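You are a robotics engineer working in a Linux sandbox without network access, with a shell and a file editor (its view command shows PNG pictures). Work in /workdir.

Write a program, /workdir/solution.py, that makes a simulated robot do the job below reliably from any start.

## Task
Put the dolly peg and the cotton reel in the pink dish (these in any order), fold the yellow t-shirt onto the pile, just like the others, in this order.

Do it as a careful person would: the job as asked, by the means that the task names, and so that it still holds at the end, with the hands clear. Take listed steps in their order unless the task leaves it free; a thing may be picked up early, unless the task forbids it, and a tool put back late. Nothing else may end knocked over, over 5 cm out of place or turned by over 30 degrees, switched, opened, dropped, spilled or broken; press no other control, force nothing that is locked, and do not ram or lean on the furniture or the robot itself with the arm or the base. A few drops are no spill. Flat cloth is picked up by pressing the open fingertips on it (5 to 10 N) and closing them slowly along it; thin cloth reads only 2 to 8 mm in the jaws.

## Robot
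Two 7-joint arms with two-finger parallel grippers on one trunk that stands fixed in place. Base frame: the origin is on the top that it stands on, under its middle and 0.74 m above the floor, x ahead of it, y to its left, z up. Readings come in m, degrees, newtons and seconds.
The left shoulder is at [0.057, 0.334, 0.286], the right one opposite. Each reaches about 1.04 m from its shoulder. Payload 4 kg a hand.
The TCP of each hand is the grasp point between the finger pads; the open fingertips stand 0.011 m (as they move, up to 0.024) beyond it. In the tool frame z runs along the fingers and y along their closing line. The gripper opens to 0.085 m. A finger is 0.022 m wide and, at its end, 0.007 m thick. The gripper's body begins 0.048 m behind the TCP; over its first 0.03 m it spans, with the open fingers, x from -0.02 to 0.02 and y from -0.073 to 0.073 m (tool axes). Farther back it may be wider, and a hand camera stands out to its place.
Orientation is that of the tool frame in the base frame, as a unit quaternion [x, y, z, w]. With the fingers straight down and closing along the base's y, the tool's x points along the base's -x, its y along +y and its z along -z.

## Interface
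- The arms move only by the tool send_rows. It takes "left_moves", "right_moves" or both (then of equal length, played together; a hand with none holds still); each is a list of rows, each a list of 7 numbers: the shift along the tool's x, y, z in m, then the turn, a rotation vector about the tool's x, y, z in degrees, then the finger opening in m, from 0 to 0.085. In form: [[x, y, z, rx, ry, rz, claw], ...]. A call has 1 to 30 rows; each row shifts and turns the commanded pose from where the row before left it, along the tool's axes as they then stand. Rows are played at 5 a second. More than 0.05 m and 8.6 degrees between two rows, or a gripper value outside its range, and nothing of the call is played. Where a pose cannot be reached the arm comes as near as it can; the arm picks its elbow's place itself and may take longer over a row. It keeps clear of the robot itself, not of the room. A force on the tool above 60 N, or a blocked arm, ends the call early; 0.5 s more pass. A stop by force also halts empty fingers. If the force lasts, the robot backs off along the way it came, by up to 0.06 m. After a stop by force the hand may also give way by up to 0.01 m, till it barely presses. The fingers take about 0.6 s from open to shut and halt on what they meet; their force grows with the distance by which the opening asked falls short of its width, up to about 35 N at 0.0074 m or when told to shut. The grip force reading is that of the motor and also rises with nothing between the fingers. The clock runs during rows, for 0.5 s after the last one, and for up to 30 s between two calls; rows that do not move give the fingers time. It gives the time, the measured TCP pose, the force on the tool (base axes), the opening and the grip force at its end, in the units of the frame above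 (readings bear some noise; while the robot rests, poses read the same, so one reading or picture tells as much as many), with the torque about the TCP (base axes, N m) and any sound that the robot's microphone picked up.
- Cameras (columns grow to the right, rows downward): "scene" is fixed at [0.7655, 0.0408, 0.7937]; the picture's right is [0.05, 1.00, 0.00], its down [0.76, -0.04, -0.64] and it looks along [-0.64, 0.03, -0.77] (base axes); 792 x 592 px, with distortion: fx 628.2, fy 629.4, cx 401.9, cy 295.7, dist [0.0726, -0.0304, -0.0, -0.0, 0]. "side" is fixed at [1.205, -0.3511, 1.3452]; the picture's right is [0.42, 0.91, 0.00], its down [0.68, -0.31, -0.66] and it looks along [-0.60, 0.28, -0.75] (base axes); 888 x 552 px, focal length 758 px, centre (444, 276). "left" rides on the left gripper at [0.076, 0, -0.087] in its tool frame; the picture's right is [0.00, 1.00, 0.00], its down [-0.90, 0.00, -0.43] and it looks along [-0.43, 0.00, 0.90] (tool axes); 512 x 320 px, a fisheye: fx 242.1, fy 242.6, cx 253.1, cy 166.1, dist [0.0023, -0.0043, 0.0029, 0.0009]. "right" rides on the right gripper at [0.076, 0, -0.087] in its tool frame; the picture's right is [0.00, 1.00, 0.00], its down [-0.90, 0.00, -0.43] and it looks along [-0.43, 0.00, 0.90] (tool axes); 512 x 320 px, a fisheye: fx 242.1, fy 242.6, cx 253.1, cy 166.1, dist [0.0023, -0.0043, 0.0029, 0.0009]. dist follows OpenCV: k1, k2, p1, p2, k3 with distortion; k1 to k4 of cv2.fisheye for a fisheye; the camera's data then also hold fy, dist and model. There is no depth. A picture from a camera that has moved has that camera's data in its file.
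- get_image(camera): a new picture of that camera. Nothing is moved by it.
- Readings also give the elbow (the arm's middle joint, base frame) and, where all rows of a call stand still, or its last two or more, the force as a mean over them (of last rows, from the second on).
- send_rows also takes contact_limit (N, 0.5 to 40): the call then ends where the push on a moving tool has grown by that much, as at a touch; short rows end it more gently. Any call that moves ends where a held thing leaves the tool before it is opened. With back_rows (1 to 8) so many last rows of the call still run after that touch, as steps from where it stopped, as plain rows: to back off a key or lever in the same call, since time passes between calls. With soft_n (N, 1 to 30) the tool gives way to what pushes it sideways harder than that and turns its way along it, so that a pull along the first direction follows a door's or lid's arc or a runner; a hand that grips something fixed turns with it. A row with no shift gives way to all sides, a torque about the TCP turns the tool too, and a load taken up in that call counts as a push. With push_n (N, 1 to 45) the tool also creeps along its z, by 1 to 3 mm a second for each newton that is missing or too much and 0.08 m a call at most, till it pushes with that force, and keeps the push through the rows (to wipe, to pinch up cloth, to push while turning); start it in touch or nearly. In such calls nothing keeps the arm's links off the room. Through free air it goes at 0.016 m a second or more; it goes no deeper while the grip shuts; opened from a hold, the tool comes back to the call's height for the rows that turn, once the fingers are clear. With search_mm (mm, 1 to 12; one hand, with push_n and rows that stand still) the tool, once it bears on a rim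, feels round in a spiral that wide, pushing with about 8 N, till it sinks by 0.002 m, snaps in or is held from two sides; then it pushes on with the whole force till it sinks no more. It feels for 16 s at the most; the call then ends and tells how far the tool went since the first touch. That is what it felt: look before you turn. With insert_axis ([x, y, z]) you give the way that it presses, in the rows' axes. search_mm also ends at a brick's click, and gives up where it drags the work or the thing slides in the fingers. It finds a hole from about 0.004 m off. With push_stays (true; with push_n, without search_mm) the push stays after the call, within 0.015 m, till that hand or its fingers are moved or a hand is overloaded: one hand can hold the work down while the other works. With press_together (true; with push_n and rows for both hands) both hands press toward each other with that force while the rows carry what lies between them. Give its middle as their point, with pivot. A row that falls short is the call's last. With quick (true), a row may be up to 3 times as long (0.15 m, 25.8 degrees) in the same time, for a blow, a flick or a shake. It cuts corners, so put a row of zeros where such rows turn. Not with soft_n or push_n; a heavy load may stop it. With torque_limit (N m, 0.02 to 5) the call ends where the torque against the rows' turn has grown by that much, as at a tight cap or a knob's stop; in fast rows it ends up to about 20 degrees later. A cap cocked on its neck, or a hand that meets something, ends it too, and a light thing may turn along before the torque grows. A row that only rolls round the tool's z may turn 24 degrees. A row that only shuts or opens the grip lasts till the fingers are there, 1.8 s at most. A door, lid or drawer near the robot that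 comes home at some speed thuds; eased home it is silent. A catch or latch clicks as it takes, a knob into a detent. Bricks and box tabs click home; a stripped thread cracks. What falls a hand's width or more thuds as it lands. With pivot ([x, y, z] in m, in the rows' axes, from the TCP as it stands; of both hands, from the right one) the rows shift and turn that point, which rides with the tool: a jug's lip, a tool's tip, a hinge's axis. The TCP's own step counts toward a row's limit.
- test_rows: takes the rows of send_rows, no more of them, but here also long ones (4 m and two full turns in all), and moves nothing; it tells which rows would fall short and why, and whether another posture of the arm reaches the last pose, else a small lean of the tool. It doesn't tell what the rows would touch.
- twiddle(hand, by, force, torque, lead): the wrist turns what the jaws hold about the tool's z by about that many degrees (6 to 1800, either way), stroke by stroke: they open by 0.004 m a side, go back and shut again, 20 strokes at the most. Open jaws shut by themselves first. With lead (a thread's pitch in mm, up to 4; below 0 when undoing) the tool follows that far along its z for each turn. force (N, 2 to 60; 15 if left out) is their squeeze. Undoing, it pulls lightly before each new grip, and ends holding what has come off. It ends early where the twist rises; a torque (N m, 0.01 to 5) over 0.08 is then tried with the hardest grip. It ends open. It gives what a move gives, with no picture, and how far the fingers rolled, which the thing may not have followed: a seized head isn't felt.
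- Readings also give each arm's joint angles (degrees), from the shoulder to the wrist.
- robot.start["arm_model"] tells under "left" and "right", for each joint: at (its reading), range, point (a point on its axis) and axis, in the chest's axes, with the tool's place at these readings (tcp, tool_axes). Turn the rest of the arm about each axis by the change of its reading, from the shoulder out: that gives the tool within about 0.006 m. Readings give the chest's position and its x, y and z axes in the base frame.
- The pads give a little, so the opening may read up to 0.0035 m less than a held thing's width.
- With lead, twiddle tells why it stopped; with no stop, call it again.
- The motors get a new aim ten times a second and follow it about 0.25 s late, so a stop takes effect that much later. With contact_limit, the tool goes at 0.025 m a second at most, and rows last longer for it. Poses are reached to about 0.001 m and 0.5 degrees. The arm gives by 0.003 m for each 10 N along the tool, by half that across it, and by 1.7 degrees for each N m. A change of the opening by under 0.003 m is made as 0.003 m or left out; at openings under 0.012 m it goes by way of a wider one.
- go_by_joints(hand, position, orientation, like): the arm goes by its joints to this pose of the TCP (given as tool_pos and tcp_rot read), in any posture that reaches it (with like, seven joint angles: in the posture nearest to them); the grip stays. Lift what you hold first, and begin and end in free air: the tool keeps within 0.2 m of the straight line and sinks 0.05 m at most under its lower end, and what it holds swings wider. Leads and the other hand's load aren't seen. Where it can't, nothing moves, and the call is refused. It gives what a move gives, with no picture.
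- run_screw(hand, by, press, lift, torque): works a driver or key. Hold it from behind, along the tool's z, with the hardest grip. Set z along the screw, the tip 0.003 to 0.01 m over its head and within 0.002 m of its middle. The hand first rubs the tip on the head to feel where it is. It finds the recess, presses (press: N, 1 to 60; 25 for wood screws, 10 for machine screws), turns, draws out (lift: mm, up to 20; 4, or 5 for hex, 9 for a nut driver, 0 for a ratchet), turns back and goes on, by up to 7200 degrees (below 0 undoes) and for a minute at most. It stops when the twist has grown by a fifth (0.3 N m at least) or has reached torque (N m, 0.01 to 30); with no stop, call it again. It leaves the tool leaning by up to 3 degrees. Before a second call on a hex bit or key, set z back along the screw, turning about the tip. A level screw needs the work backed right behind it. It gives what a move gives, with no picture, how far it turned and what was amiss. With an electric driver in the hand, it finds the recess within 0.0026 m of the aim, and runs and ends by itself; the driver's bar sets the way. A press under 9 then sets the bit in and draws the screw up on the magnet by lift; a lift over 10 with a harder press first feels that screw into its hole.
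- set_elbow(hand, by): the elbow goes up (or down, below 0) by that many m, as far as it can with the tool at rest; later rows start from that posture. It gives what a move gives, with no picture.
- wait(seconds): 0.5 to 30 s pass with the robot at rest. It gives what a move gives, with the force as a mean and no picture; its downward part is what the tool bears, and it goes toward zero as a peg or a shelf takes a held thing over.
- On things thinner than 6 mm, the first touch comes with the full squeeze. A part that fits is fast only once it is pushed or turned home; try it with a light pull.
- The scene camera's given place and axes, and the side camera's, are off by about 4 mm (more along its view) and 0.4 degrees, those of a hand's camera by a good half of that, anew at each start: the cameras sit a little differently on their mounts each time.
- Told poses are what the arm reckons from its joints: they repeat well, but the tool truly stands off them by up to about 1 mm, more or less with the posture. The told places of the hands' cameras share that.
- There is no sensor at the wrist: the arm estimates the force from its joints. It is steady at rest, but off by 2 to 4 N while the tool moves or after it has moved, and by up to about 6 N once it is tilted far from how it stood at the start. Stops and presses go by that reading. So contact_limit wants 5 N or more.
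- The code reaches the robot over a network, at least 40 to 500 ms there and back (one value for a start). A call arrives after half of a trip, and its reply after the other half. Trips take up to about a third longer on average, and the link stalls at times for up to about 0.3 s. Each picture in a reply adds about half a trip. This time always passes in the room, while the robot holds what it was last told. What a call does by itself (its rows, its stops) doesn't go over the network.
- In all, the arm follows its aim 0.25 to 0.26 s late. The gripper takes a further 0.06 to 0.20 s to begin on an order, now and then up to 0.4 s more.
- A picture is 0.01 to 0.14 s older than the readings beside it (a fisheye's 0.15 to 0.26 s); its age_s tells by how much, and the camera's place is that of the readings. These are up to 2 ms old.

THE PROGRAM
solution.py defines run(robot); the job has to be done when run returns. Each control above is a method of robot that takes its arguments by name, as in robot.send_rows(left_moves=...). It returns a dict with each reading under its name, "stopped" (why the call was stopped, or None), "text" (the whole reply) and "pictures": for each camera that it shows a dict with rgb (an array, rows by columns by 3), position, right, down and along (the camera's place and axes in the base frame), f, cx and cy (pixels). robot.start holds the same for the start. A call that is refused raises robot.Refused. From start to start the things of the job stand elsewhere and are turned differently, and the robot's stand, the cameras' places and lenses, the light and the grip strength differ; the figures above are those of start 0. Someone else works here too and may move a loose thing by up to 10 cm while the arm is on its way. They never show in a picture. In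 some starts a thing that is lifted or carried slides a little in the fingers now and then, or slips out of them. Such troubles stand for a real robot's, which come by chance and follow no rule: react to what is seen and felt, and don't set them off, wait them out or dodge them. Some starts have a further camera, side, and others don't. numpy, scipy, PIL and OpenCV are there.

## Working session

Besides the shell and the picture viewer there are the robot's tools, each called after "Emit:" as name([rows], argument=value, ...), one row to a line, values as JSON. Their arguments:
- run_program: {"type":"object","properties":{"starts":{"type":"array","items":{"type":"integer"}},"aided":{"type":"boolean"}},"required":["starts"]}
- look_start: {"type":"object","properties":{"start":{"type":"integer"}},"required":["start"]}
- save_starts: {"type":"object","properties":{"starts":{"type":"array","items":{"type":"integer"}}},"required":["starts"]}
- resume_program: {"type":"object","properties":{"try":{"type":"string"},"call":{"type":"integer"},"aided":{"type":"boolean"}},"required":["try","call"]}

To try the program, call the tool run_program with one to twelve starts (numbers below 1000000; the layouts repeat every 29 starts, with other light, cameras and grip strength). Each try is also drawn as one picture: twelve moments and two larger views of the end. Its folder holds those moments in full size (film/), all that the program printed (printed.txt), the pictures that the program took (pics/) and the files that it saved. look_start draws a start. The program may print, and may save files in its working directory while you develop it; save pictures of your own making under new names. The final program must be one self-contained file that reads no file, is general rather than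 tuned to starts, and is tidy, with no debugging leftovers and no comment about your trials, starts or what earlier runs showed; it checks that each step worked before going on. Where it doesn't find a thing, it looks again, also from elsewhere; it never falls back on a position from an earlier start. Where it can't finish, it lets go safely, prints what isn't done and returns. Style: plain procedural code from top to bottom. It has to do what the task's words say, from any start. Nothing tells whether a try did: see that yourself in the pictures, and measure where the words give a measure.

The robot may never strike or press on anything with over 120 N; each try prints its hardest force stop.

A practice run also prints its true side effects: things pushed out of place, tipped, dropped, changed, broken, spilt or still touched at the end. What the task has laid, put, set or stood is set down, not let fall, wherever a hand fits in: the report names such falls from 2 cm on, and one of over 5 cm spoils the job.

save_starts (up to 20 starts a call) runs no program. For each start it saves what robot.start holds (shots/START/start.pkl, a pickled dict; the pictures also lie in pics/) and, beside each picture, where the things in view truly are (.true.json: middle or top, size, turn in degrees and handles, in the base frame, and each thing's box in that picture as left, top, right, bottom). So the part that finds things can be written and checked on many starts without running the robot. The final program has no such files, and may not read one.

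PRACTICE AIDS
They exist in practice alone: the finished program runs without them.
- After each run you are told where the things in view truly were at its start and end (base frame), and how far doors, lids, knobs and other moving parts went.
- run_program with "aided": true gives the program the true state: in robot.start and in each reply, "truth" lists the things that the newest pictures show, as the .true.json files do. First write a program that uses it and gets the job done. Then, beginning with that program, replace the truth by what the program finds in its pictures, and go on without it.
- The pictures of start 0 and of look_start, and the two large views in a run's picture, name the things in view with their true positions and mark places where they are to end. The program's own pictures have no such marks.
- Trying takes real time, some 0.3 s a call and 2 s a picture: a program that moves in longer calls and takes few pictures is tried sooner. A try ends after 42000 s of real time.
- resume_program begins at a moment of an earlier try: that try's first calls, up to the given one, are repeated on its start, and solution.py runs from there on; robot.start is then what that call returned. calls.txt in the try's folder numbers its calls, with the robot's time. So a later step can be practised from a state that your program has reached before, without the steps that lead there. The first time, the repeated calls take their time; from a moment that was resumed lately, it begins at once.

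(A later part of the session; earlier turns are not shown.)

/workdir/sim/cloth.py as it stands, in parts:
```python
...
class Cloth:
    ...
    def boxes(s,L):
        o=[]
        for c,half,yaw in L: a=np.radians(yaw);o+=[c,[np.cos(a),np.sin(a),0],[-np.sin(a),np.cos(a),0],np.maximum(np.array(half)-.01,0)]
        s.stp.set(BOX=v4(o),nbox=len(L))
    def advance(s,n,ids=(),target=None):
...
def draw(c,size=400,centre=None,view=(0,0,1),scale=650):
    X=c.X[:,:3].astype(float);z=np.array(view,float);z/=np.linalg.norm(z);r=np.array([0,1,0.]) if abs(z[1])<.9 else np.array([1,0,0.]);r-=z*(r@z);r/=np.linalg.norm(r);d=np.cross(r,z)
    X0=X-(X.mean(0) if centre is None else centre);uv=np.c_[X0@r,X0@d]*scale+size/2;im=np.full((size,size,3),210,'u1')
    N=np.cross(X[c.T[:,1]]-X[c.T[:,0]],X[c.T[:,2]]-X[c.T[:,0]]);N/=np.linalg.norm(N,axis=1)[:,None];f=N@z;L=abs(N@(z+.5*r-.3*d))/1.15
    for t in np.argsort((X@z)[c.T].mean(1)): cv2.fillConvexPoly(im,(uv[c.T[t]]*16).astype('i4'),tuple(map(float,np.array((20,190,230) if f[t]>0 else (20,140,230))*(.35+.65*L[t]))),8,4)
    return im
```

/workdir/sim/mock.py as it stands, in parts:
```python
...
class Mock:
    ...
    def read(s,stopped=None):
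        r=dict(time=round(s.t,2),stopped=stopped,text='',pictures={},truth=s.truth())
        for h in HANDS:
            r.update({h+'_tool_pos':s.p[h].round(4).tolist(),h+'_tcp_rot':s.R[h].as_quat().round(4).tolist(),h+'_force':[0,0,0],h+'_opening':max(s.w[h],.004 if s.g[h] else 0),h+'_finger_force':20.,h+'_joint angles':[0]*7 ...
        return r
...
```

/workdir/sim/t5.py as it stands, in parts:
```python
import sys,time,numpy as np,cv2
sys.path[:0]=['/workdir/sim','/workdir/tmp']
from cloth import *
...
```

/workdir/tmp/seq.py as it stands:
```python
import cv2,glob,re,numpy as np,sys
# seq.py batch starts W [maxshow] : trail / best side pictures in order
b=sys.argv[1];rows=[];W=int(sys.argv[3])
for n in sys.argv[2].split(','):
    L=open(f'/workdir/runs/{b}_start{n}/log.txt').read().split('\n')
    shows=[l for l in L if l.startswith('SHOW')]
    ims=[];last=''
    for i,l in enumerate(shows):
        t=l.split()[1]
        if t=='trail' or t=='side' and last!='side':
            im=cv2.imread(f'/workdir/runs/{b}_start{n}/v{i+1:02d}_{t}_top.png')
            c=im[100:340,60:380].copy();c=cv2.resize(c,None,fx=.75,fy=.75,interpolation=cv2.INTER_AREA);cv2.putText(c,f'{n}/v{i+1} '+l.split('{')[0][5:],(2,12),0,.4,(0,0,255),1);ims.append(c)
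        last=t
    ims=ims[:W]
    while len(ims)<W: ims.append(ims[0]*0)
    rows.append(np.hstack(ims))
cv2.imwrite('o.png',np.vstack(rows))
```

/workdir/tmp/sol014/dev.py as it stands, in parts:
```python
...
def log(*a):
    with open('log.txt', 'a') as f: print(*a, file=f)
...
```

View /workdir/tmp/o.png

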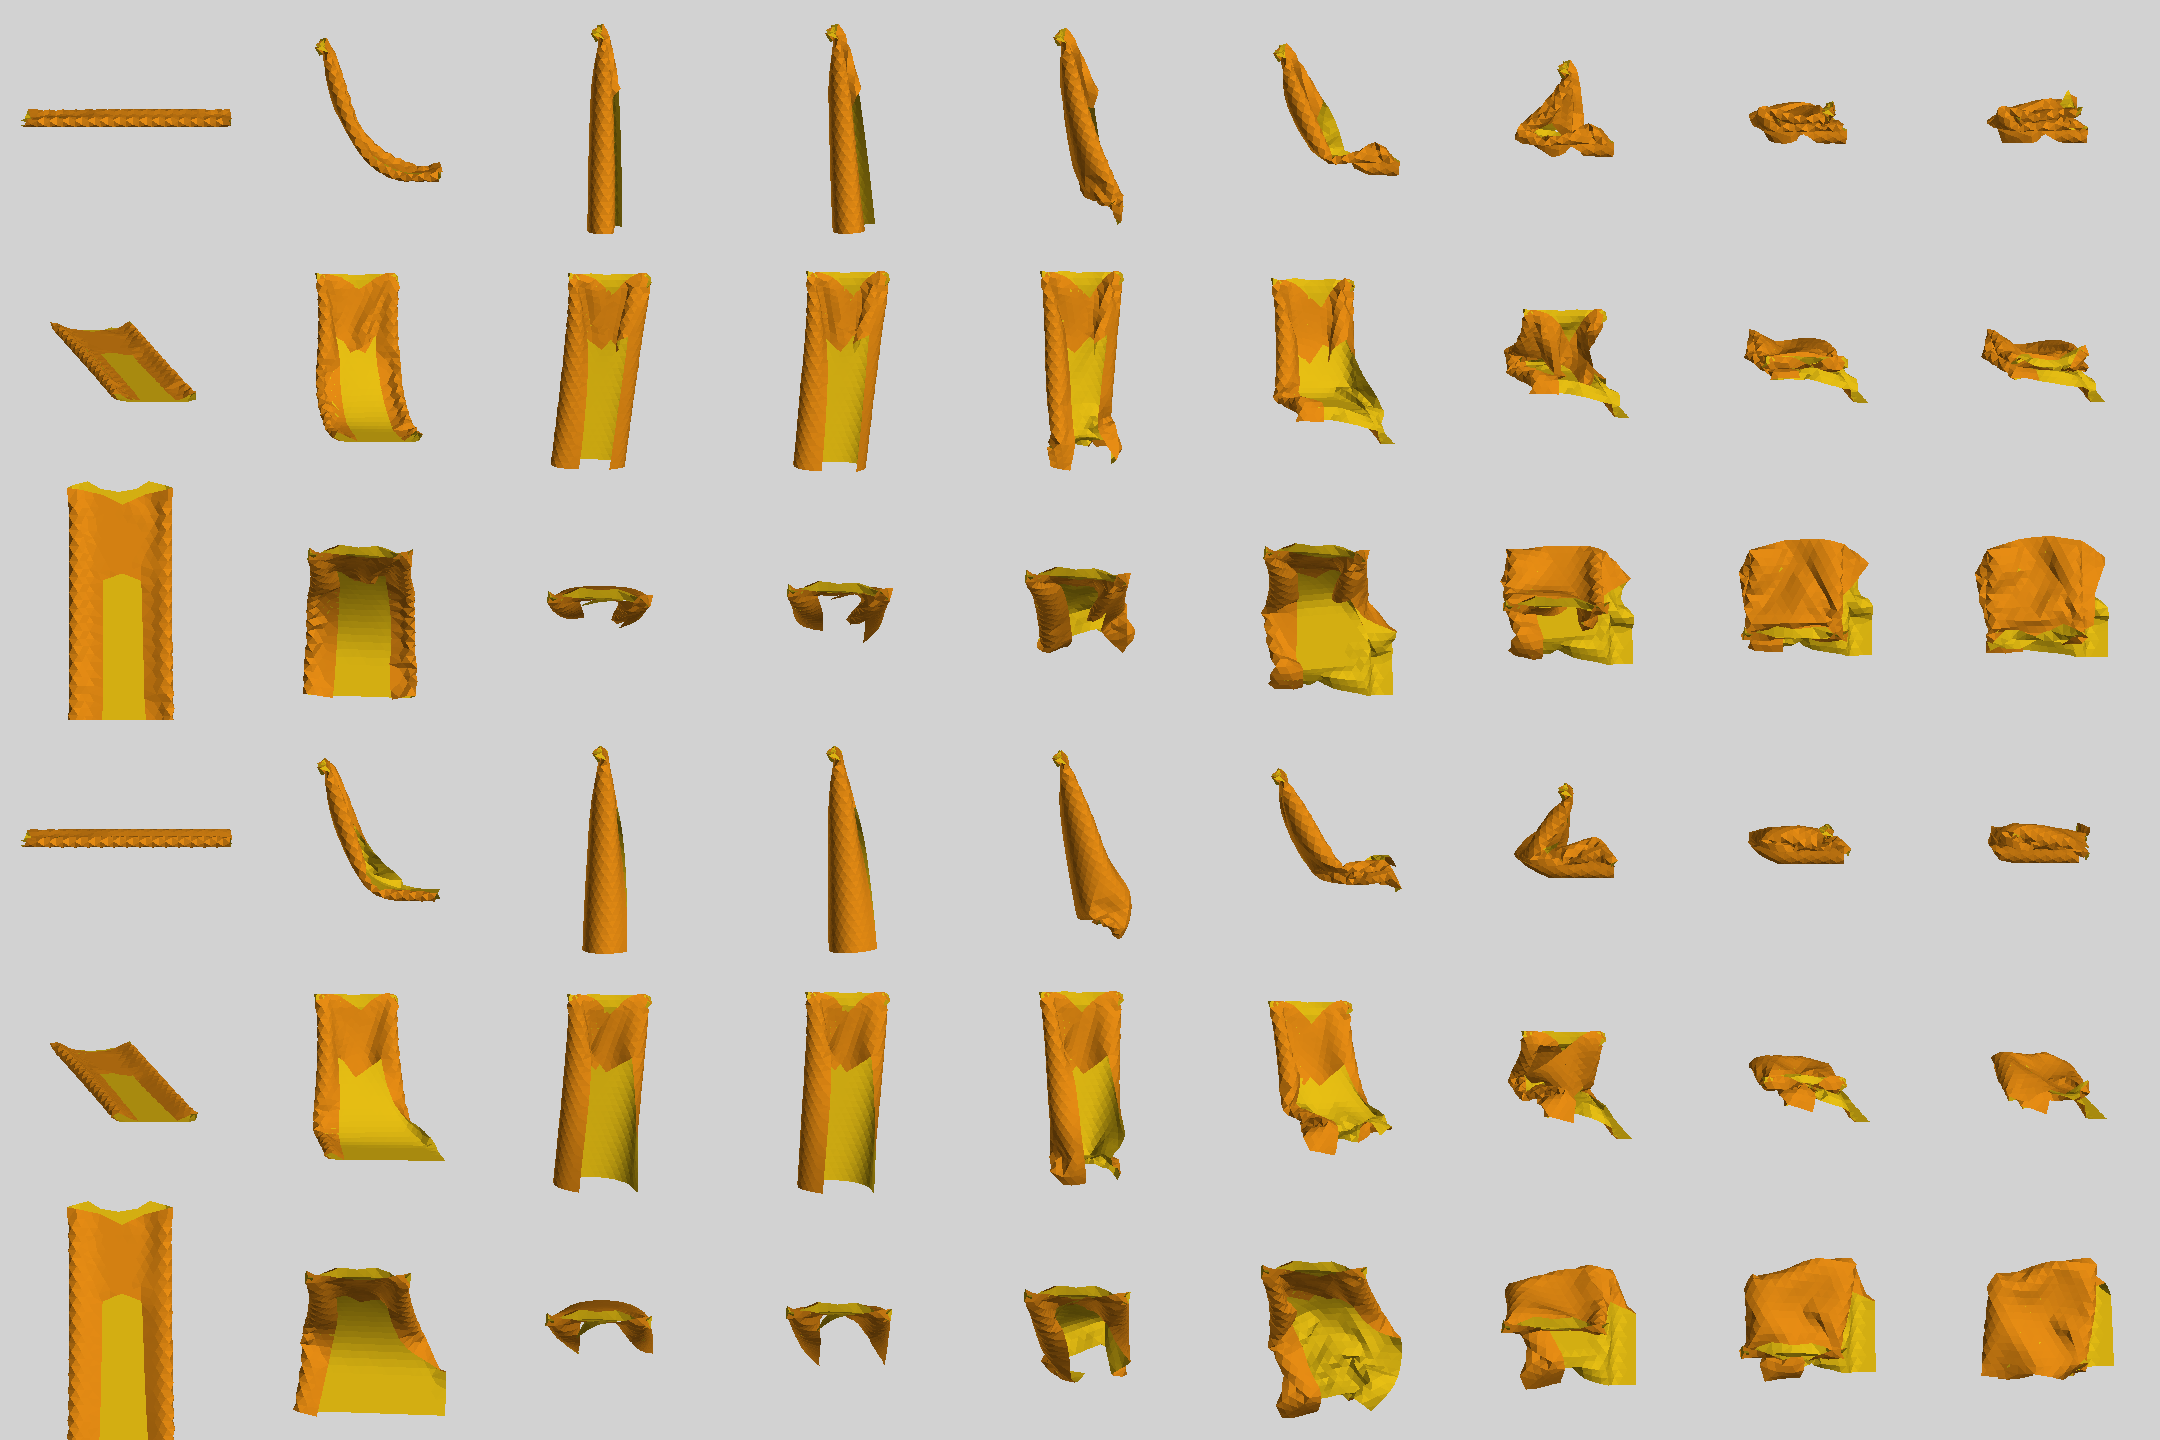

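```bash
cd /workdir/runs; for d in 003* 004* 007* 008* 005_start0 006_start0 009_start0 010_start0 011_start0 012_start0 014_start22; do echo "$d: $(tail -1 $d/calls.txt | cut -c1-80) | $(ls $d | head -8 | tr '\n' ' ') | $(find $d -type f -printf '%T@\n' | sort -n | sed -n '1p;$p' | awk 'NR==1{a=$1} NR==2{print $1-a}')"; done; cat 007*/printed.txt | tail -5; cat 008*/printed.txt | tail -5; sed -n '172,180p' 014_start22/calls.txt | cut -c1-150; for s in 22 5 2 0; do grep -E "^[0-9]+ t=" 014_start$s/log.txt | awk '{t=substr($2,3)+0; r=substr($3,6)+0; if(t>0 && t-lt>60){printf "%d:%d(%.0f) ", t, r, (r-lr)/(t-lt); lt=t; lr=r}} END{print ""}'; done
```

```text
003_start13: 10 11.5 s get_image | calls.txt film film.png pics printed.txt solution.py  | 1.79854e+09
004_start13: 11 26.4 s get_image | calls.txt film film.png pics printed.txt solution.py  | 1.79854e+09
007_start2: 4 15.0 s wait | calls.txt film film.png printed.txt solution.py  | 1.79855e+09
008_start8: 4 15.4 s wait | calls.txt film film.png printed.txt solution.py  | 1.79855e+09
005_start0:  |  | 
006_start0:  |  | 
009_start0: 28 53.7 s get_image | calls.txt film film.png log.txt pics printed.txt solution.py state_004.json  | 1.79855e+09
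010_start0: 43 119.5 s send_rows | calls.txt film film.png log.txt pics printed.txt solution.py state_004.json  | 1.79855e+09
011_start0: 127 259.1 s get_image | calls.txt film film.png log.txt pics printed.txt solution.py state_004.json  | 1.79856e+09
012_start0: 161 344.7 s get_image | calls.txt film film.png log.txt pics printed.txt solution.py state_004.json  | 1.79857e+09
014_start22: 224 499.2 s send_rows | calls.txt film film.png log.txt pics printed.txt solution.py state_004.json  | 1.7986e+09
wall 12:25:50 ['right_joint angles', 'right_elbow', 'chest position', 'chest axes', 'pictures', 'arm_model'] []
wall 12:26:05
wall 12:27:13 ['right_joint angles', 'right_elbow', 'chest position', 'chest axes', 'pictures', 'arm_model'] []
wall 12:27:31
172 379.7 s send_rows
173 379.8 s get_image
174 380.1 s get_image
175 384.7 s send_rows
176 393.5 s send_rows
177 395.1 s send_rows
178 395.2 s get_image
179 395.4 s get_image
180 395.8 s get_image
61:251(4) 123:548(5) 183:2566(33) 244:4122(25) 304:5592(24) 370:6876(20) 430:8296(24) 491:10401(34) 
61:272(4) 123:590(5) 185:1965(22) 245:3637(28) 309:5202(24) 373:6331(18) 439:7548(18) 
61:252(4) 122:542(5) 184:2400(30) 255:4283(27) 321:5825(24) 387:7332(23) 452:9023(26) 
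61:275(4) 123:579(5) 186:2068(24) 246:3842(29) 307:5265(23) 367:7008(29) 432:8662(25) tail: cannot open '005_start0/calls.txt' for reading: No such file or directory
ls: cannot access '005_start0': No such file or directory
find: ‘005_start0’: No such file or directory
tail: cannot open '006_start0/calls.txt' for reading: No such file or directory
ls: cannot access '006_start0': No such file or directory
find: ‘006_start0’: No such file or directory
```

```bash
cd /workdir/runs; for b in 010 011 012 013; do echo == $b; for d in ${b}_start*; do echo -n "${d#*start}: "; grep -E "^[0-9]+ t=" $d/log.txt | awk '{t=substr($2,3)+0; r=substr($3,6)+0; if(t>0 && t-lt>35){printf "%d(%.0f) ", r, (r-lr)/(t-lt); lt=t; lr=r}} END{print "end",r}'; done; done 2>&1 | cut -c1-170
```

```text
== 010
0: 120(3) 246(4) 377(3) end 402
1: 117(3) 246(4) 371(3) end 375
10: 110(3) 232(3) 339(3) end 361
13: 125(3) 249(3) end 338
2: 108(3) 226(3) 352(3) end 367
22: 107(3) 230(3) 347(3) end 357
29: 113(3) 244(3) 353(3) end 359
3: 117(3) 249(3) 366(3) end 366
31: 113(3) 256(4) 379(3) end 384
== 011
0: 130(3) 284(4) 428(4) 618(5) 2440(43) 3837(39) end 4505
1: 128(4) 275(4) 430(4) 2442(52) 3837(40) end 4166
10: 137(4) 283(4) 436(4) 1720(35) 3553(47) 4464(24) end 4837
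12: 123(3) 274(4) 440(5) 755(9) 1796(27) 3703(51) 4394(19) 5442(27) end 5445
13: 146(4) 305(4) 472(5) 2480(50) end 3937
2: 141(4) 281(4) 427(4) 2501(52) end 3560
22: 136(4) 285(4) 437(4) 2597(50) 4041(40) 4810(22) 5667(23) end 5670
3: 136(4) 289(4) 442(4) 611(5) 2835(57) 4121(35) end 4975
5: 128(4) 289(4) 464(5) 2396(49) 3807(39) 4689(25) end 5033
6: 128(3) 269(4) 421(4) 604(5) 3507(73) 4684(33) 5386(17) end 5400
7: 127(4) 280(4) 439(4) 1533(30) 3448(53) 4457(27) end 4839
9: 141(4) 283(4) 430(4) 626(5) 3133(71) end 4002
== 012
0: 128(4) 287(4) 421(4) 621(5) 2616(53) 3939(32) 5463(40) 6415(23) 7672(35) end 7726
1: 130(4) 293(4) 432(4) 2237(45) 3769(38) 5663(49) 6789(32) 7981(32) end 8802
10: 127(4) 277(4) 408(4) 1288(24) 2768(40) 4599(51) 6173(43) 7514(32) 8607(26) end 8817
12: 126(3) 314(5) 433(3) 587(4) 1411(21) 3053(40) 4978(54) 6823(52) 7742(26) 8097(10) end 8860
13: 132(4) 284(4) 415(4) 1826(40) 3231(40) 5245(54) 6800(44) 8059(32) 8722(19) end 8981
2: 121(3) 266(4) 400(3) 1937(40) 3091(32) 4578(40) 6111(41) 7647(40) 8336(17) end 8916
22: 119(3) 261(4) 388(4) 1689(36) 3115(41) 4753(41) 6310(41) 7925(39) end 8818
3: 124(3) 284(4) 402(3) 539(4) 677(4) 824(4) 1002(5) 2008(28) 3468(38) 5237(46) 6931(41) 8162(35) end 8833
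5: 129(4) 283(4) 423(4) 2146(45) 3422(34) 5102(45) 6939(47) 8064(30) end 8826
6: 128(3) 272(4) 399(4) 538(4) 2771(54) 3887(30) 5921(52) 7246(36) 8206(26) end 8832
7: 130(4) 289(4) 422(4) 580(4) 2768(61) 3923(29) 5598(46) 6915(37) end 7868
9: 135(3) 278(4) 405(3) 869(12) 2806(55) 3920(32) 5574(46) 7284(43) 8334(29) end 8830
== 013
0: 97(3) 217(3) 369(4) 1234(20) 2356(30) 3633(33) 4627(27) 5113(14) 5548(12) 5834(8) 6013(5) 6409(11) 6683(7) 6963(8) 7236(8) 7585(10) 7874(8) 8079(6) 8371(8) 8608(6) 888
1: 109(3) 238(4) 383(4) 1392(29) 2057(19) 3271(34) 4008(20) 4598(16) 5588(27) 6425(24) 7413(28) 8182(21) 9239(30) 10570(33) 11804(30) end 11804
10: 105(3) 221(3) 356(4) 505(4) 1834(32) 2974(31) 4464(39) 5643(32) 6576(25) 7554(26) 8334(21) 9967(42) 10841(24) end 11559
11: 108(3) 221(3) 341(3) 498(4) 634(4) 1536(24) 2382(24) 3788(39) 5064(36) 5997(26) 6992(25) 8290(35) 9224(26) 10508(34) end 11650
13: 113(3) 239(3) 401(4) 1162(20) 2061(25) 3670(43) 4594(26) 5634(27) 6696(27) 7654(26) 8656(26) 10059(38) 11072(24) end 11509
2: 100(3) 217(3) 364(4) 1301(25) 2056(20) 3200(29) 4164(24) 5562(39) 5830(7) 7079(35) 7211(4) 7810(16) 8501(19) 9711(33) 10956(32) end 11514
22: 98(3) 222(3) 356(4) 1452(29) 2330(24) 3698(39) 4621(26) 5923(33) 7140(34) 8105(26) 9165(30) 10363(34) 11560(31) end 11560
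3: 103(3) 222(3) 381(4) 536(4) 1360(21) 2192(23) 3567(39) 4179(17) 4623(12) 5171(15) 5672(14) 6067(10) 7070(24) 8177(30) 8800(17) 9428(18) 9808(10) 10922(32) end 11568
4: 97(3) 212(3) 417(6) 1143(19) 2288(29) 3298(27) 4630(32) 5821(33) 6768(25) 7458(18) 8268(22) 9613(38) 10815(32) end 11513
5: 107(3) 242(4) 411(5) 1382(27) 2135(20) 3314(33) 4329(29) 5730(38) 6316(17) 7136(22) 8085(26) 8927(22) 9966(29) 10979(28) end 11553
6: 101(3) 218(3) 360(4) 522(4) 1561(28) 2138(16) 3466(37) 4599(30) 5591(27) 6774(33) 7780(26) 8497(20) 8856(10) 10190(32) 11585(34) end 11585
7: 105(3) 216(3) 379(4) 525(4) 683(4) 902(6) 2073(33) 3284(30) 4515(34) 5743(32) 6483(20) 6691(6) 6824(4) 6991(5) 7107(3) 7263(4) 7409(4) 7532(3) 7676(4) 7794(3) end 7895
```

```bash
cd /workdir/runs; for s in 0 1 4 6 10 11 22; do echo -n "$s: "; grep "^SHOW" 014_start$s/log.txt | awk '{printf "%s%s ", $2, ($2=="trail"||$2=="tee")?"="$3:($2=="side"?"="$4:"")}'; echo; done; cd ../tmp; python3 seq.py 014 1,4,10,11 10
```

```text
0: trail=0.257 trail=0.366 side=0.70 laid down side=0.74 side=0.47 laid down side=0.61 laid down side=0.68 laid down side=0.69 side=0.44 side=0.34 trail=0.253 trail=0.224 
1: trail=0.179 trail=0.298 side=0.50 trail=0.327 trail=0.226 side=0.57 side=0.55 trail=0.303 trail=0.327 side=0.51 side=0.51 tee=0.91 laid down side=0.67 side=0.43 laid down side=0.75 side=0.49 laid down side=0.72 side=0.47 
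4: trail=0.224 trail=0.275 side=0.56 side=0.51 tee=0.84 trail=0.278 trail=0.356 side=0.73 side=0.44 trail=0.389 side=0.50 tee=0.92 trail=0.332 side=0.43 trail=0.342 trail=0.201 
6: trail=0.257 trail=0.326 side=0.71 side=0.41 laid down side=0.59 side=0.46 down folded down folded lifted down folded trail=0.288 trail=0.227 side=0.48 side=0.56 
10: trail=0.236 trail=0.285 side=0.36 trail=0.343 trail=0.202 side=0.67 side=0.56 laid down side=0.77 side=0.54 laid down side=0.70 side=0.50 laid down side=0.63 side=0.42 laid down side=0.71 side=0.48 
11: trail=0.226 trail=0.255 side=0.49 trail=0.299 trail=0.172 trail=0.247 trail=0.233 side=0.53 side=0.66 trail=0.313 
22: trail=0.235 trail=0.354 side=0.65 laid down side=0.76 side=0.50 laid down side=0.72 side=0.47 laid down side=0.70 side=0.47 down folded down folded lifted over down end trail=0.156 trail=0.257 
```

View /workdir/tmp/o.png

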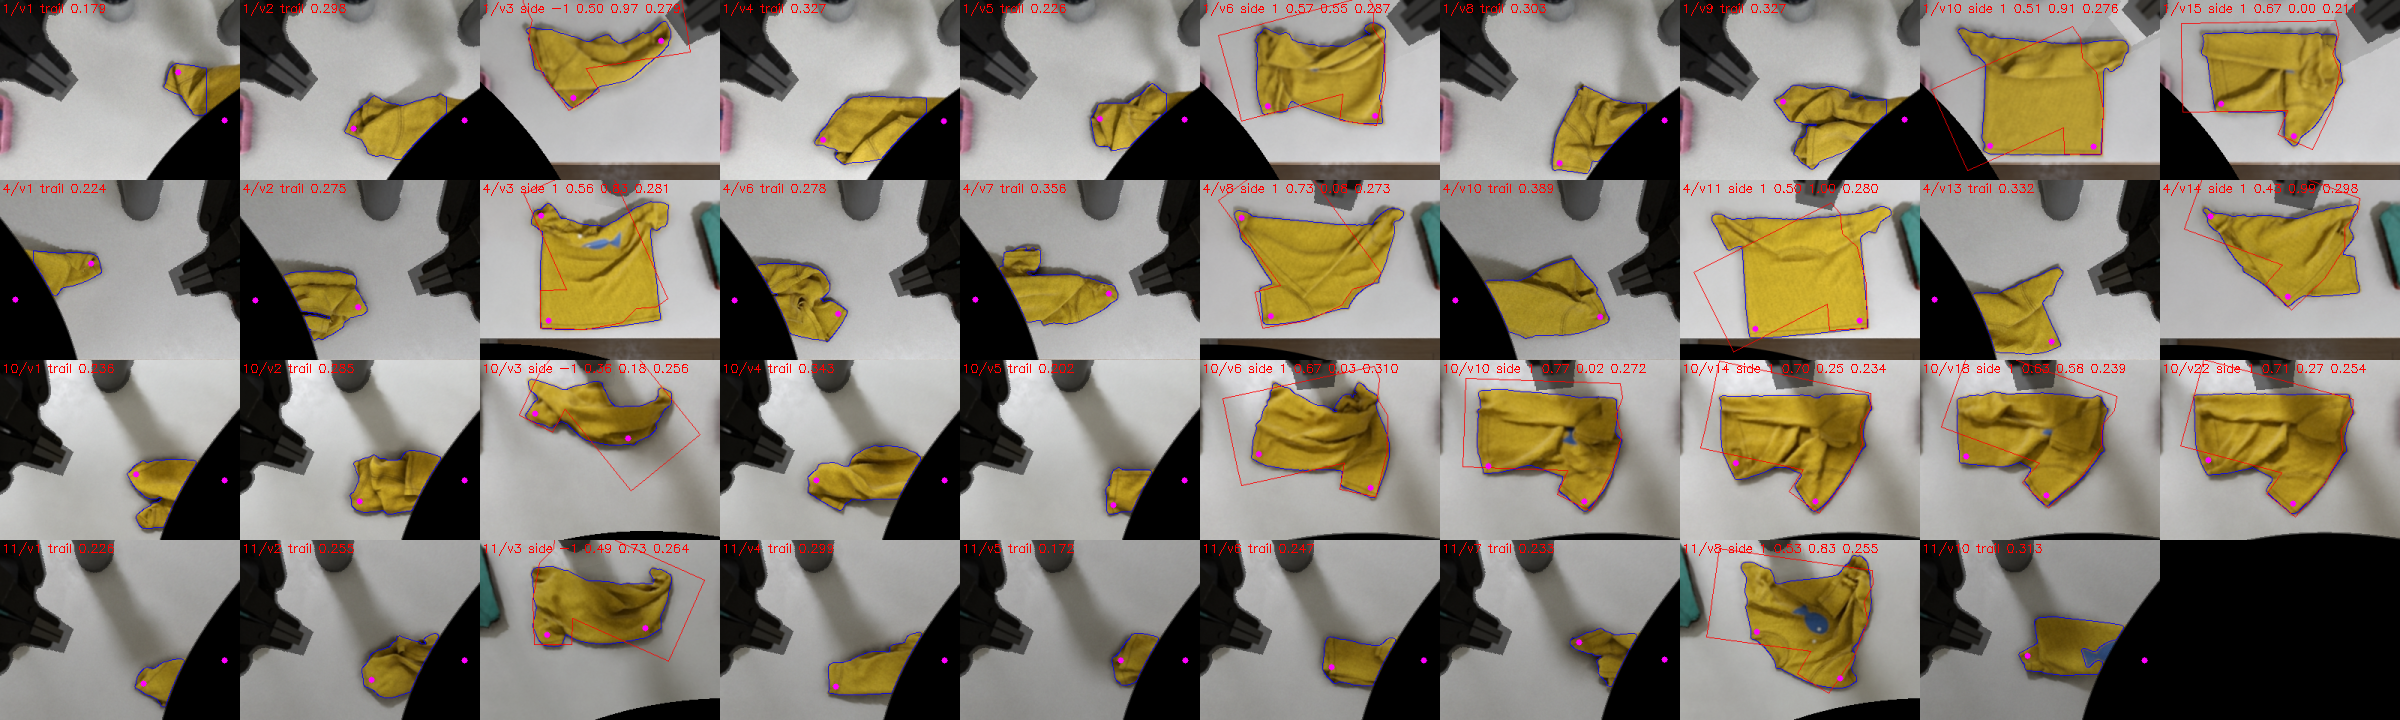

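```bash
cd /workdir/runs; python3 - <<'E'
import re,glob
for s in (0,1,2,3,4,5,6,7,10,11,13,22):
    L=open(f'014_start{s}/log.txt').read().split('\n');out=[]
    for i,l in enumerate(L):
        if 'push_n' in l and ('draw_out' in l):
            m=re.search(r'\[(.*?)\] F.*o([\d.]+) g([\d.]+)',L[i+1]);out.append(('T' if '/trail/' in l else '|2nd')+' o%.1f'%(float(m.group(2))*1000))
        if l.startswith('SHOW trail'): out.append('d='+l.split()[2][1:5])
        if 'put_down' in l and 'let_go' in l and "1}" in l: out.append('||')
        if 'push_n' in l and 'lay_flat' in l: out.append('L')
    print(s,' '.join(out))
E
grep -n "STOP\|^      #" 014_start*/log.txt | cut -c1-220 | sed 's/:[0-9]*:/ /' | awk '{k=$3 $4 $5 $6 $7; c[k]++; if(c[k]<=2) print}' | head -30
```

```text
0 T o4.5 d=.257 T o2.6 d=.366 |2nd o3.5 || L L L L L L || T o3.5 d=.253 T o3.5 d=.224 |2nd o3.8
1 T o4.1 d=.179 T o3.6 d=.298 |2nd o3.2 || T o4.1 d=.327 T o3.6 d=.226 |2nd o3.6 || T o6.0 d=.303 T o2.0 d=.327 |2nd o3.6 || L L L L
2 T o6.4 d=.225 T o2.8 d=.348 |2nd o3.2 || L L L L L L L L
3 T o4.9 d=.256 T o3.5 d=.296 |2nd o4.6 || L L L L L L L L
4 T o5.1 d=.224 T o2.7 d=.275 |2nd o4.1 || T o4.1 d=.278 T o3.2 d=.356 |2nd o3.5 || T o1.9 d=.389 |2nd o4.1 || T o3.5 d=.332 |2nd o4.3 || T o4.9 d=.342 T o4.1 d=.201 |2nd o4.3
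5 T o3.6 d=.255 T o4.1 d=.337 |2nd o2.4 || L L L
6 T o4.9 d=.257 T o3.2 d=.326 |2nd o2.7 || L T o3.2 d=.288 T o5.9 d=.227 |2nd o6.7 || T o4.3
7 T o4.8 d=.205 T o4.8 d=.292 |2nd o2.6 || L L L L L L
10 T o6.4 d=.236 T o3.3 d=.285 |2nd o6.4 || T o5.3 d=.343 T o4.4 d=.202 |2nd o4.0 || L L L L L L
11 T o6.8 d=.226 T o3.6 d=.255 |2nd o4.3 || T o6.5 d=.299 T o8.8 d=.172 |2nd o4.0 || T o4.3 d=.247 T o8.8 d=.233 |2nd o3.2 || T o3.6 d=.313 |2nd o3.6
13 T o4.4 d=.172 T o4.4 d=.287 |2nd o4.1 || L L L L L L L L L L
22 T o7.7 d=.235 T o3.3 d=.354 |2nd o2.9 || L L L T o4.4 d=.156 T o4.4 d=.257 |2nd o5.5
014_start0/log.txt       STOP stopped in row 1 (right hand): the force on the tool changed by as much as was asked; the commanded pose now lies on the row's line, as far along as the tool got
014_start0/log.txt       # stopped in row 1 (right hand): the force on the tool changed by as much as was asked; the commanded pose now lies on the row's line, as far along as the tool got
014_start0/log.txt       STOP stopped in row 17 (left hand): the held thing left the tool; the commanded pose is now the measured one
014_start0/log.txt       # stopped in row 17 (left hand): the held thing left the tool; the commanded pose is now the measured one
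014_start13/log.txt       STOP stopped in row 4 (left hand): the force on the tool passed its limit at 79 N (the readings are from after the stop); the commanded pose is now the measured one
014_start13/log.txt       # stops so far: 1, the hardest at 79 N
014_start13/log.txt       # stopped in row 4 (left hand): the force on the tool passed its limit at 79 N (the readings are from after the stop); the commanded pose is now the measured one
014_start13/log.txt       # stops so far: 1, the hardest at 79 N
014_start13/log.txt       # left hand out of reach, approached as far as the arm can: row 17 (row 17: the arm would meet the robot's body; short by 0.018 m and 7.0 degrees)
014_start13/log.txt       # left hand out of reach, approached as far as the arm can: row 16 (row 16: the arm would meet the robot's body; short by 0.007 m and 3.0 degrees)
014_start4/log.txt       STOP stopped in row 2 (right hand): the force on the tool changed by as much as was asked; the commanded pose now lies on the row's line, as far along as the tool got
014_start4/log.txt       # stopped in row 2 (right hand): the force on the tool changed by as much as was asked; the commanded pose now lies on the row's line, as far along as the tool got
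```

```bash
cd /workdir/sim; cat > t6.py <<'E'
import sys,time,numpy as np,cv2
sys.path[:0]=['/workdir/sim','/workdir/tmp']
from cloth import *
P=dict(C=.013,wall=0,sp=.22,dz=0,span=0,mu=.6,lift=.018,ideal=1,ang=0,over=0,x=.25)
for a in sys.argv[2:]: k,v=a.split('=');P[k]=float(v)
globals().update(P);F_=.087
c=Cloth(C,mu,.6,.017);U=c.U
front=.64 if wall else .5
c.boxes([([front-1,0,-.02],[1,2,.02],0)])
c.X[:,0]=x+U[:,0]*.98;c.X[:,1]=.21-U[:,1];c.X[:,2]=.003+.002*np.random.RandomState(1).rand(len(U));c.advance(50)
Fr=[]
def snap(v=(0.01,0,1)): Fr.append(draw(c,260,c.X[:,:3].mean(0),v,480))
def grab(uvs):
    global ids,loc,who,p
    ids=[];loc=[];who=[];p=[]
    for k,uv in enumerate(uvs):
        w=np.where(np.linalg.norm(U-uv,axis=1)<.016)[0];m=c.X[w,:3].mean(0);d=c.X[w,:3]-m
        ids+=list(w);who+=[k]*len(w);loc+=list(np.c_[d[:,0]*.2,d[:,1],.012-abs(d[:,0])]);p.append(m)
    loc=np.array(loc);p=np.array(p);c.advance(60,ids,p[who]+loc)
def go(q,s=None):
    global p
    q=np.array(q,float);n=int(max(np.linalg.norm(q-p,axis=1).max()/(s or sp),.2)/.004);c.advance(n,ids,q[who]+loc);p=q
def fold(sg,g,x):
    go([[x+sg*(F_+.005),.21-b,.9*(a-F_)+.008] for a,b in g],.15);go([[x+sg*(2*F_-a),.21-b,.018] for a,b in g],.15);c.advance(200)
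sg=1
for rep in range(2):
    grab([(sg*.231,.085),(sg*.134,.404)]);g=np.array([(.215,.085-span),(.125,.41)])
    go(p+[0,0,.1]);ends=np.c_[x-g[:,0],.21-g[:,1]];out=min(front+.1,.57 if wall else 1);low=.5 if wall else .3
    R=[]
    for k,(ex,ey) in enumerate(ends):
        d=ex-ends[:,0].min();e=dz*k
        R.append([[front-.12,ey,.56-d+e],[out,ey,.56-d+e],[out,ey,low-d+e],[.4*out+.6*ends[:,0].min()+.7*d,ey,.2-.7*d+.5*e],[ex,ey,.02]])
    R=np.array(R)
    for k in range(5):
        go(R[:,k])
        if k==1: c.advance(100,ids,p[who]+loc);snap((1,0,.1))
    snap();fold(-1,g,x);snap();sg=-sg
grab([(sg*.231,.085),(sg*.134,.404)]);print(sys.argv[1:],'far grips',(p[:,:2]-[x,.21])*[1,-1])
g=np.array([(.211,.085),(.118,.404)]) if ideal else (p[:,:2]-[x,.21])*[1,-1]-[[.02,0],[.016,0]]
x+=.08;go([[x+a+.015-lift*.3,.21-b,lift] for a,b in g],.17);snap();fold(1,g,x);snap()
cv2.putText(Fr[0],' '.join(sys.argv[2:]),(2,12),0,.4,(0,0,255));cv2.imwrite(f'../tmp/t6_{sys.argv[1]}.png',np.hstack(Fr))
E
cat > r6.sh <<'E'
i=0; for a in "$@"; do python3 t6.py $i $a & i=$((i+1)); [ $((i%2)) = 0 ] && wait; done; wait
cd ../tmp; python3 -c "
import cv2,numpy as np
cv2.imwrite('o.png',np.vstack([cv2.imread(f't6_{c}.png') for c in range($i)]))"
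E
time sh r6.sh "C=.013" "C=.018" "wall=1" "wall=1 C=.018" "wall=1 ideal=0" "wall=1 dz=-.05" 
```

```text
['1', 'C=.018'] far grips [[0.22634438 0.12156622]
 [0.11323157 0.43371431]]
['0', 'C=.013'] far grips [[0.22602129 0.12098299]
 [0.11392289 0.4334948 ]]
['3', 'wall=1', 'C=.018'] far grips [[0.22612664 0.12089717]
 [0.11336294 0.43350048]]
['2', 'wall=1'] far grips [[0.22630847 0.12105739]
 [0.11393133 0.43361563]]
['4', 'wall=1', 'ideal=0'] far grips [[0.22630847 0.12105739]
 [0.11393133 0.43361563]]
['5', 'wall=1', 'dz=-.05'] far grips [[0.22593775 0.12013459]
 [0.11361021 0.43304399]]
real	0m24.167s
user	0m43.337s
sys	0m1.215s
```

View /workdir/tmp/o.png

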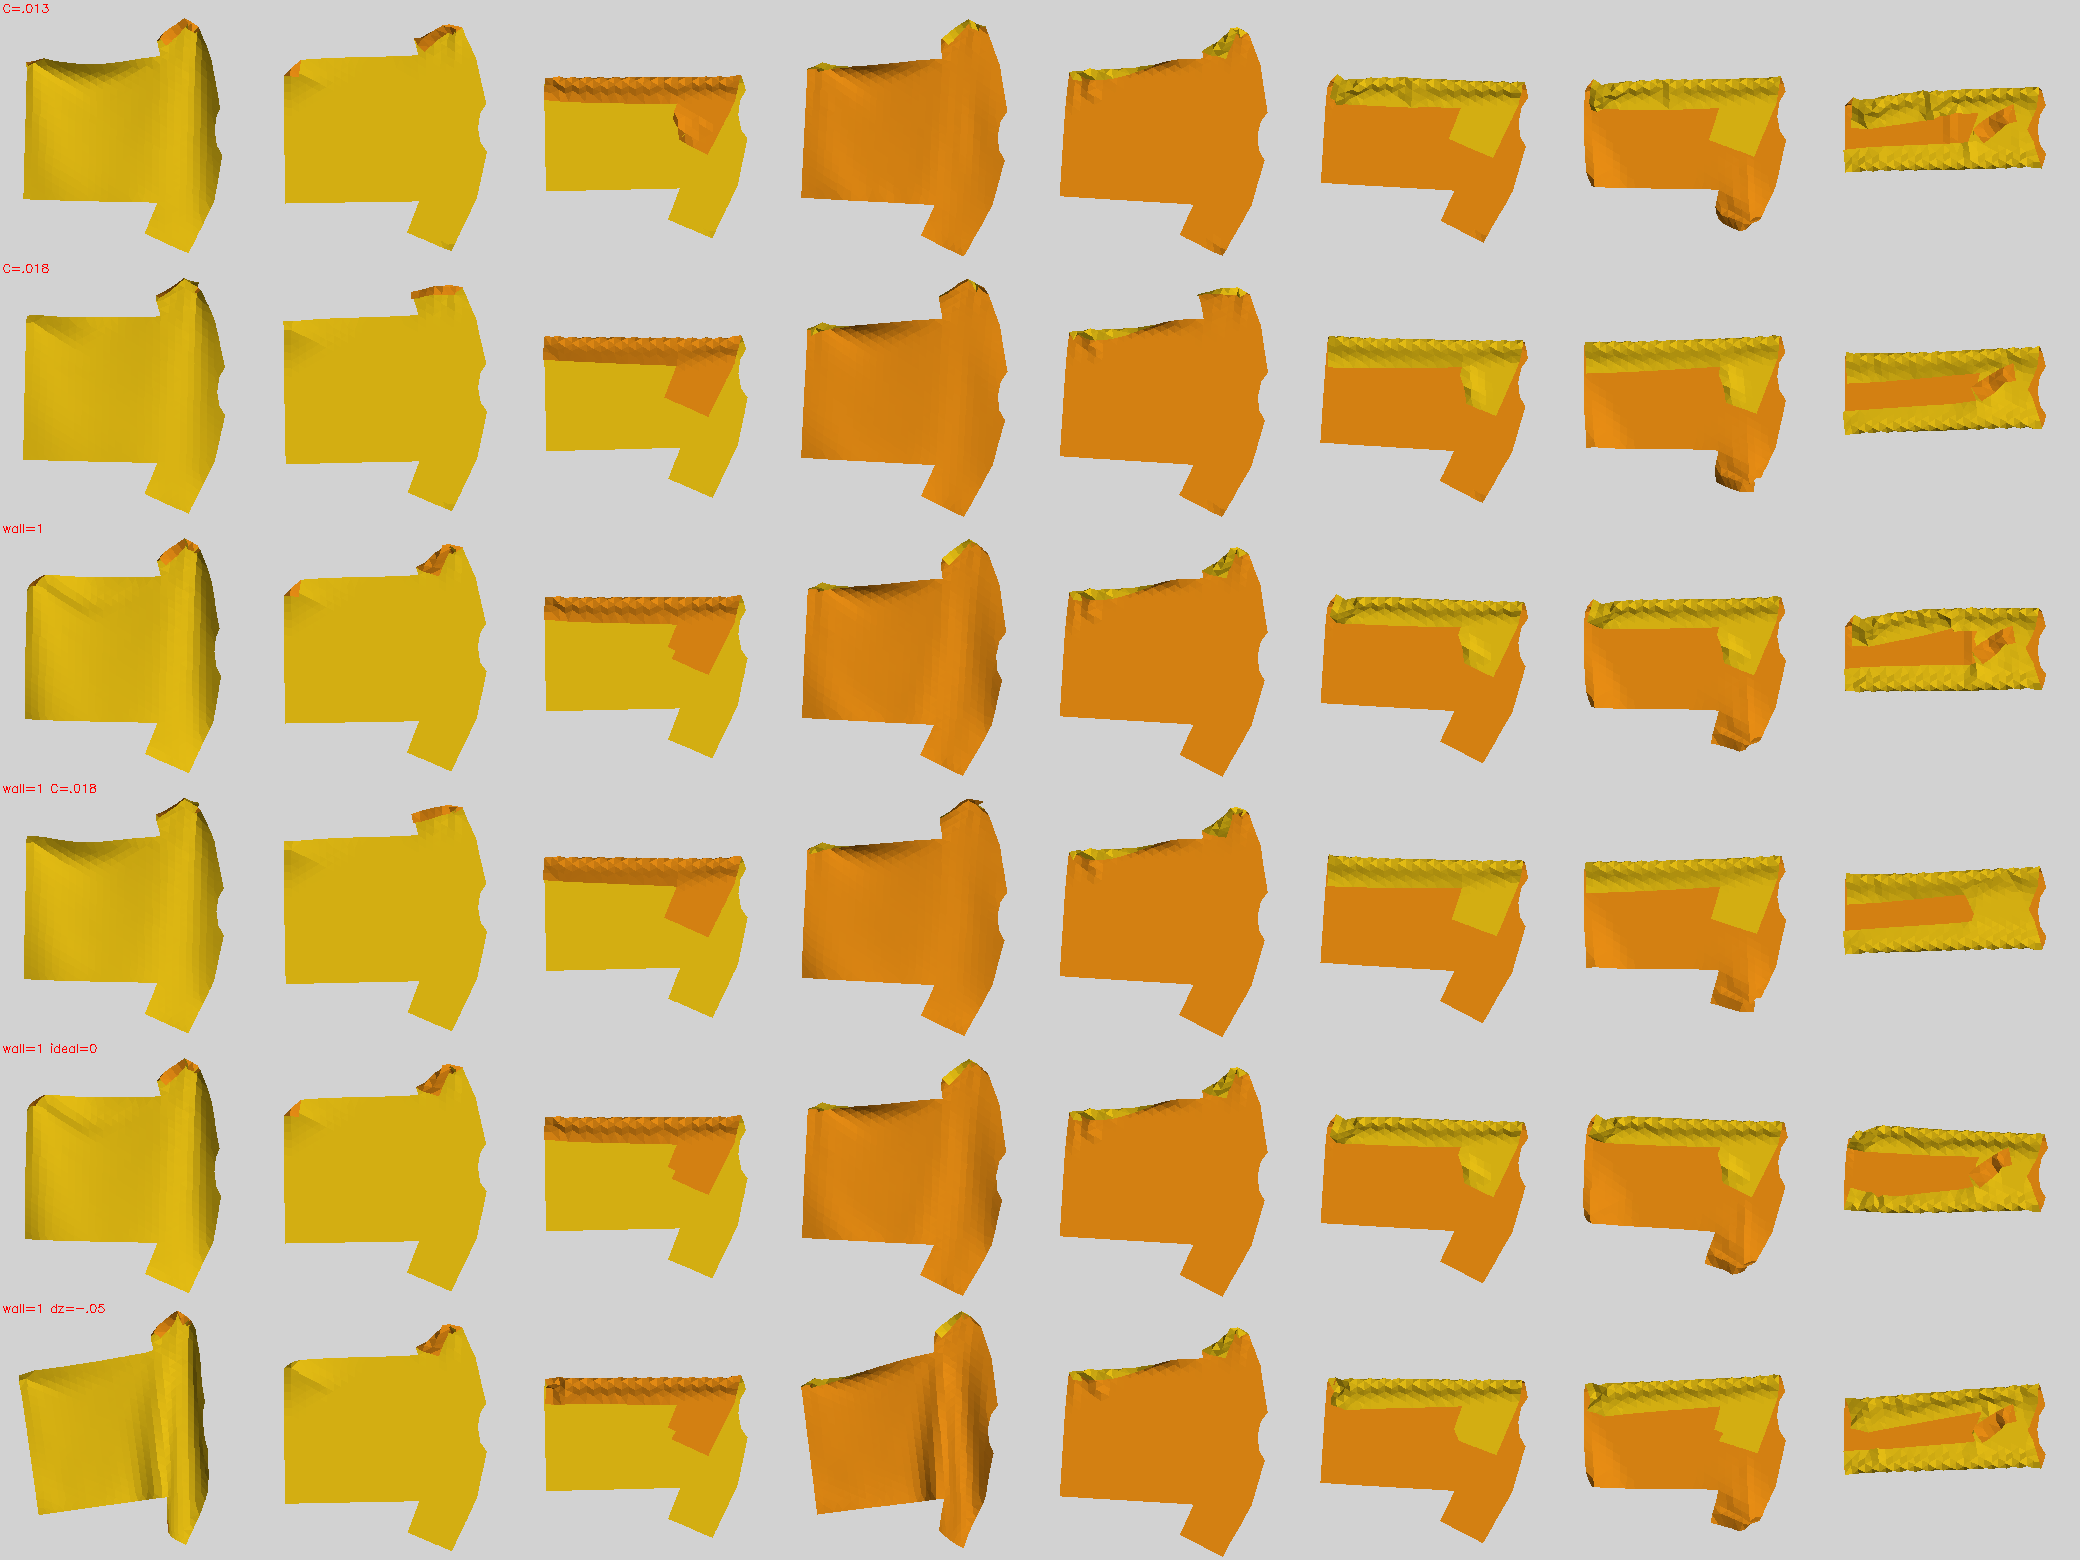

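```bash
cd /workdir/sim; time sh r6.sh "wall=1 C=.007 mu=1" "wall=1 C=.007 mu=1 dz=.04" "wall=1 C=.007 mu=1 dz=.08" "C=.007 mu=1" "C=.007 mu=1 dz=.05" "wall=1 C=.007 mu=1 span=.02" 
```

```text
['0', 'wall=1', 'C=.007', 'mu=1'] far grips [[0.2321035  0.12303607]
 [0.11623561 0.43130896]]
['1', 'wall=1', 'C=.007', 'mu=1', 'dz=.04'] far grips [[0.22466257 0.12785583]
 [0.10618159 0.42010883]]
['2', 'wall=1', 'C=.007', 'mu=1', 'dz=.08'] far grips [[0.22889999 0.1626483 ]
 [0.10528001 0.43564864]]
['3', 'C=.007', 'mu=1'] far grips [[0.23565784 0.13086392]
 [0.11549395 0.44028246]]
['5', 'wall=1', 'C=.007', 'mu=1', 'span=.02'] far grips [[0.21377197 0.14988984]
 [0.11325529 0.42671   ]]
['4', 'C=.007', 'mu=1', 'dz=.05'] far grips [[0.24809304 0.12823582]
 [0.11611801 0.44394576]]
real	0m26.402s
user	0m47.399s
sys	0m1.114s
```

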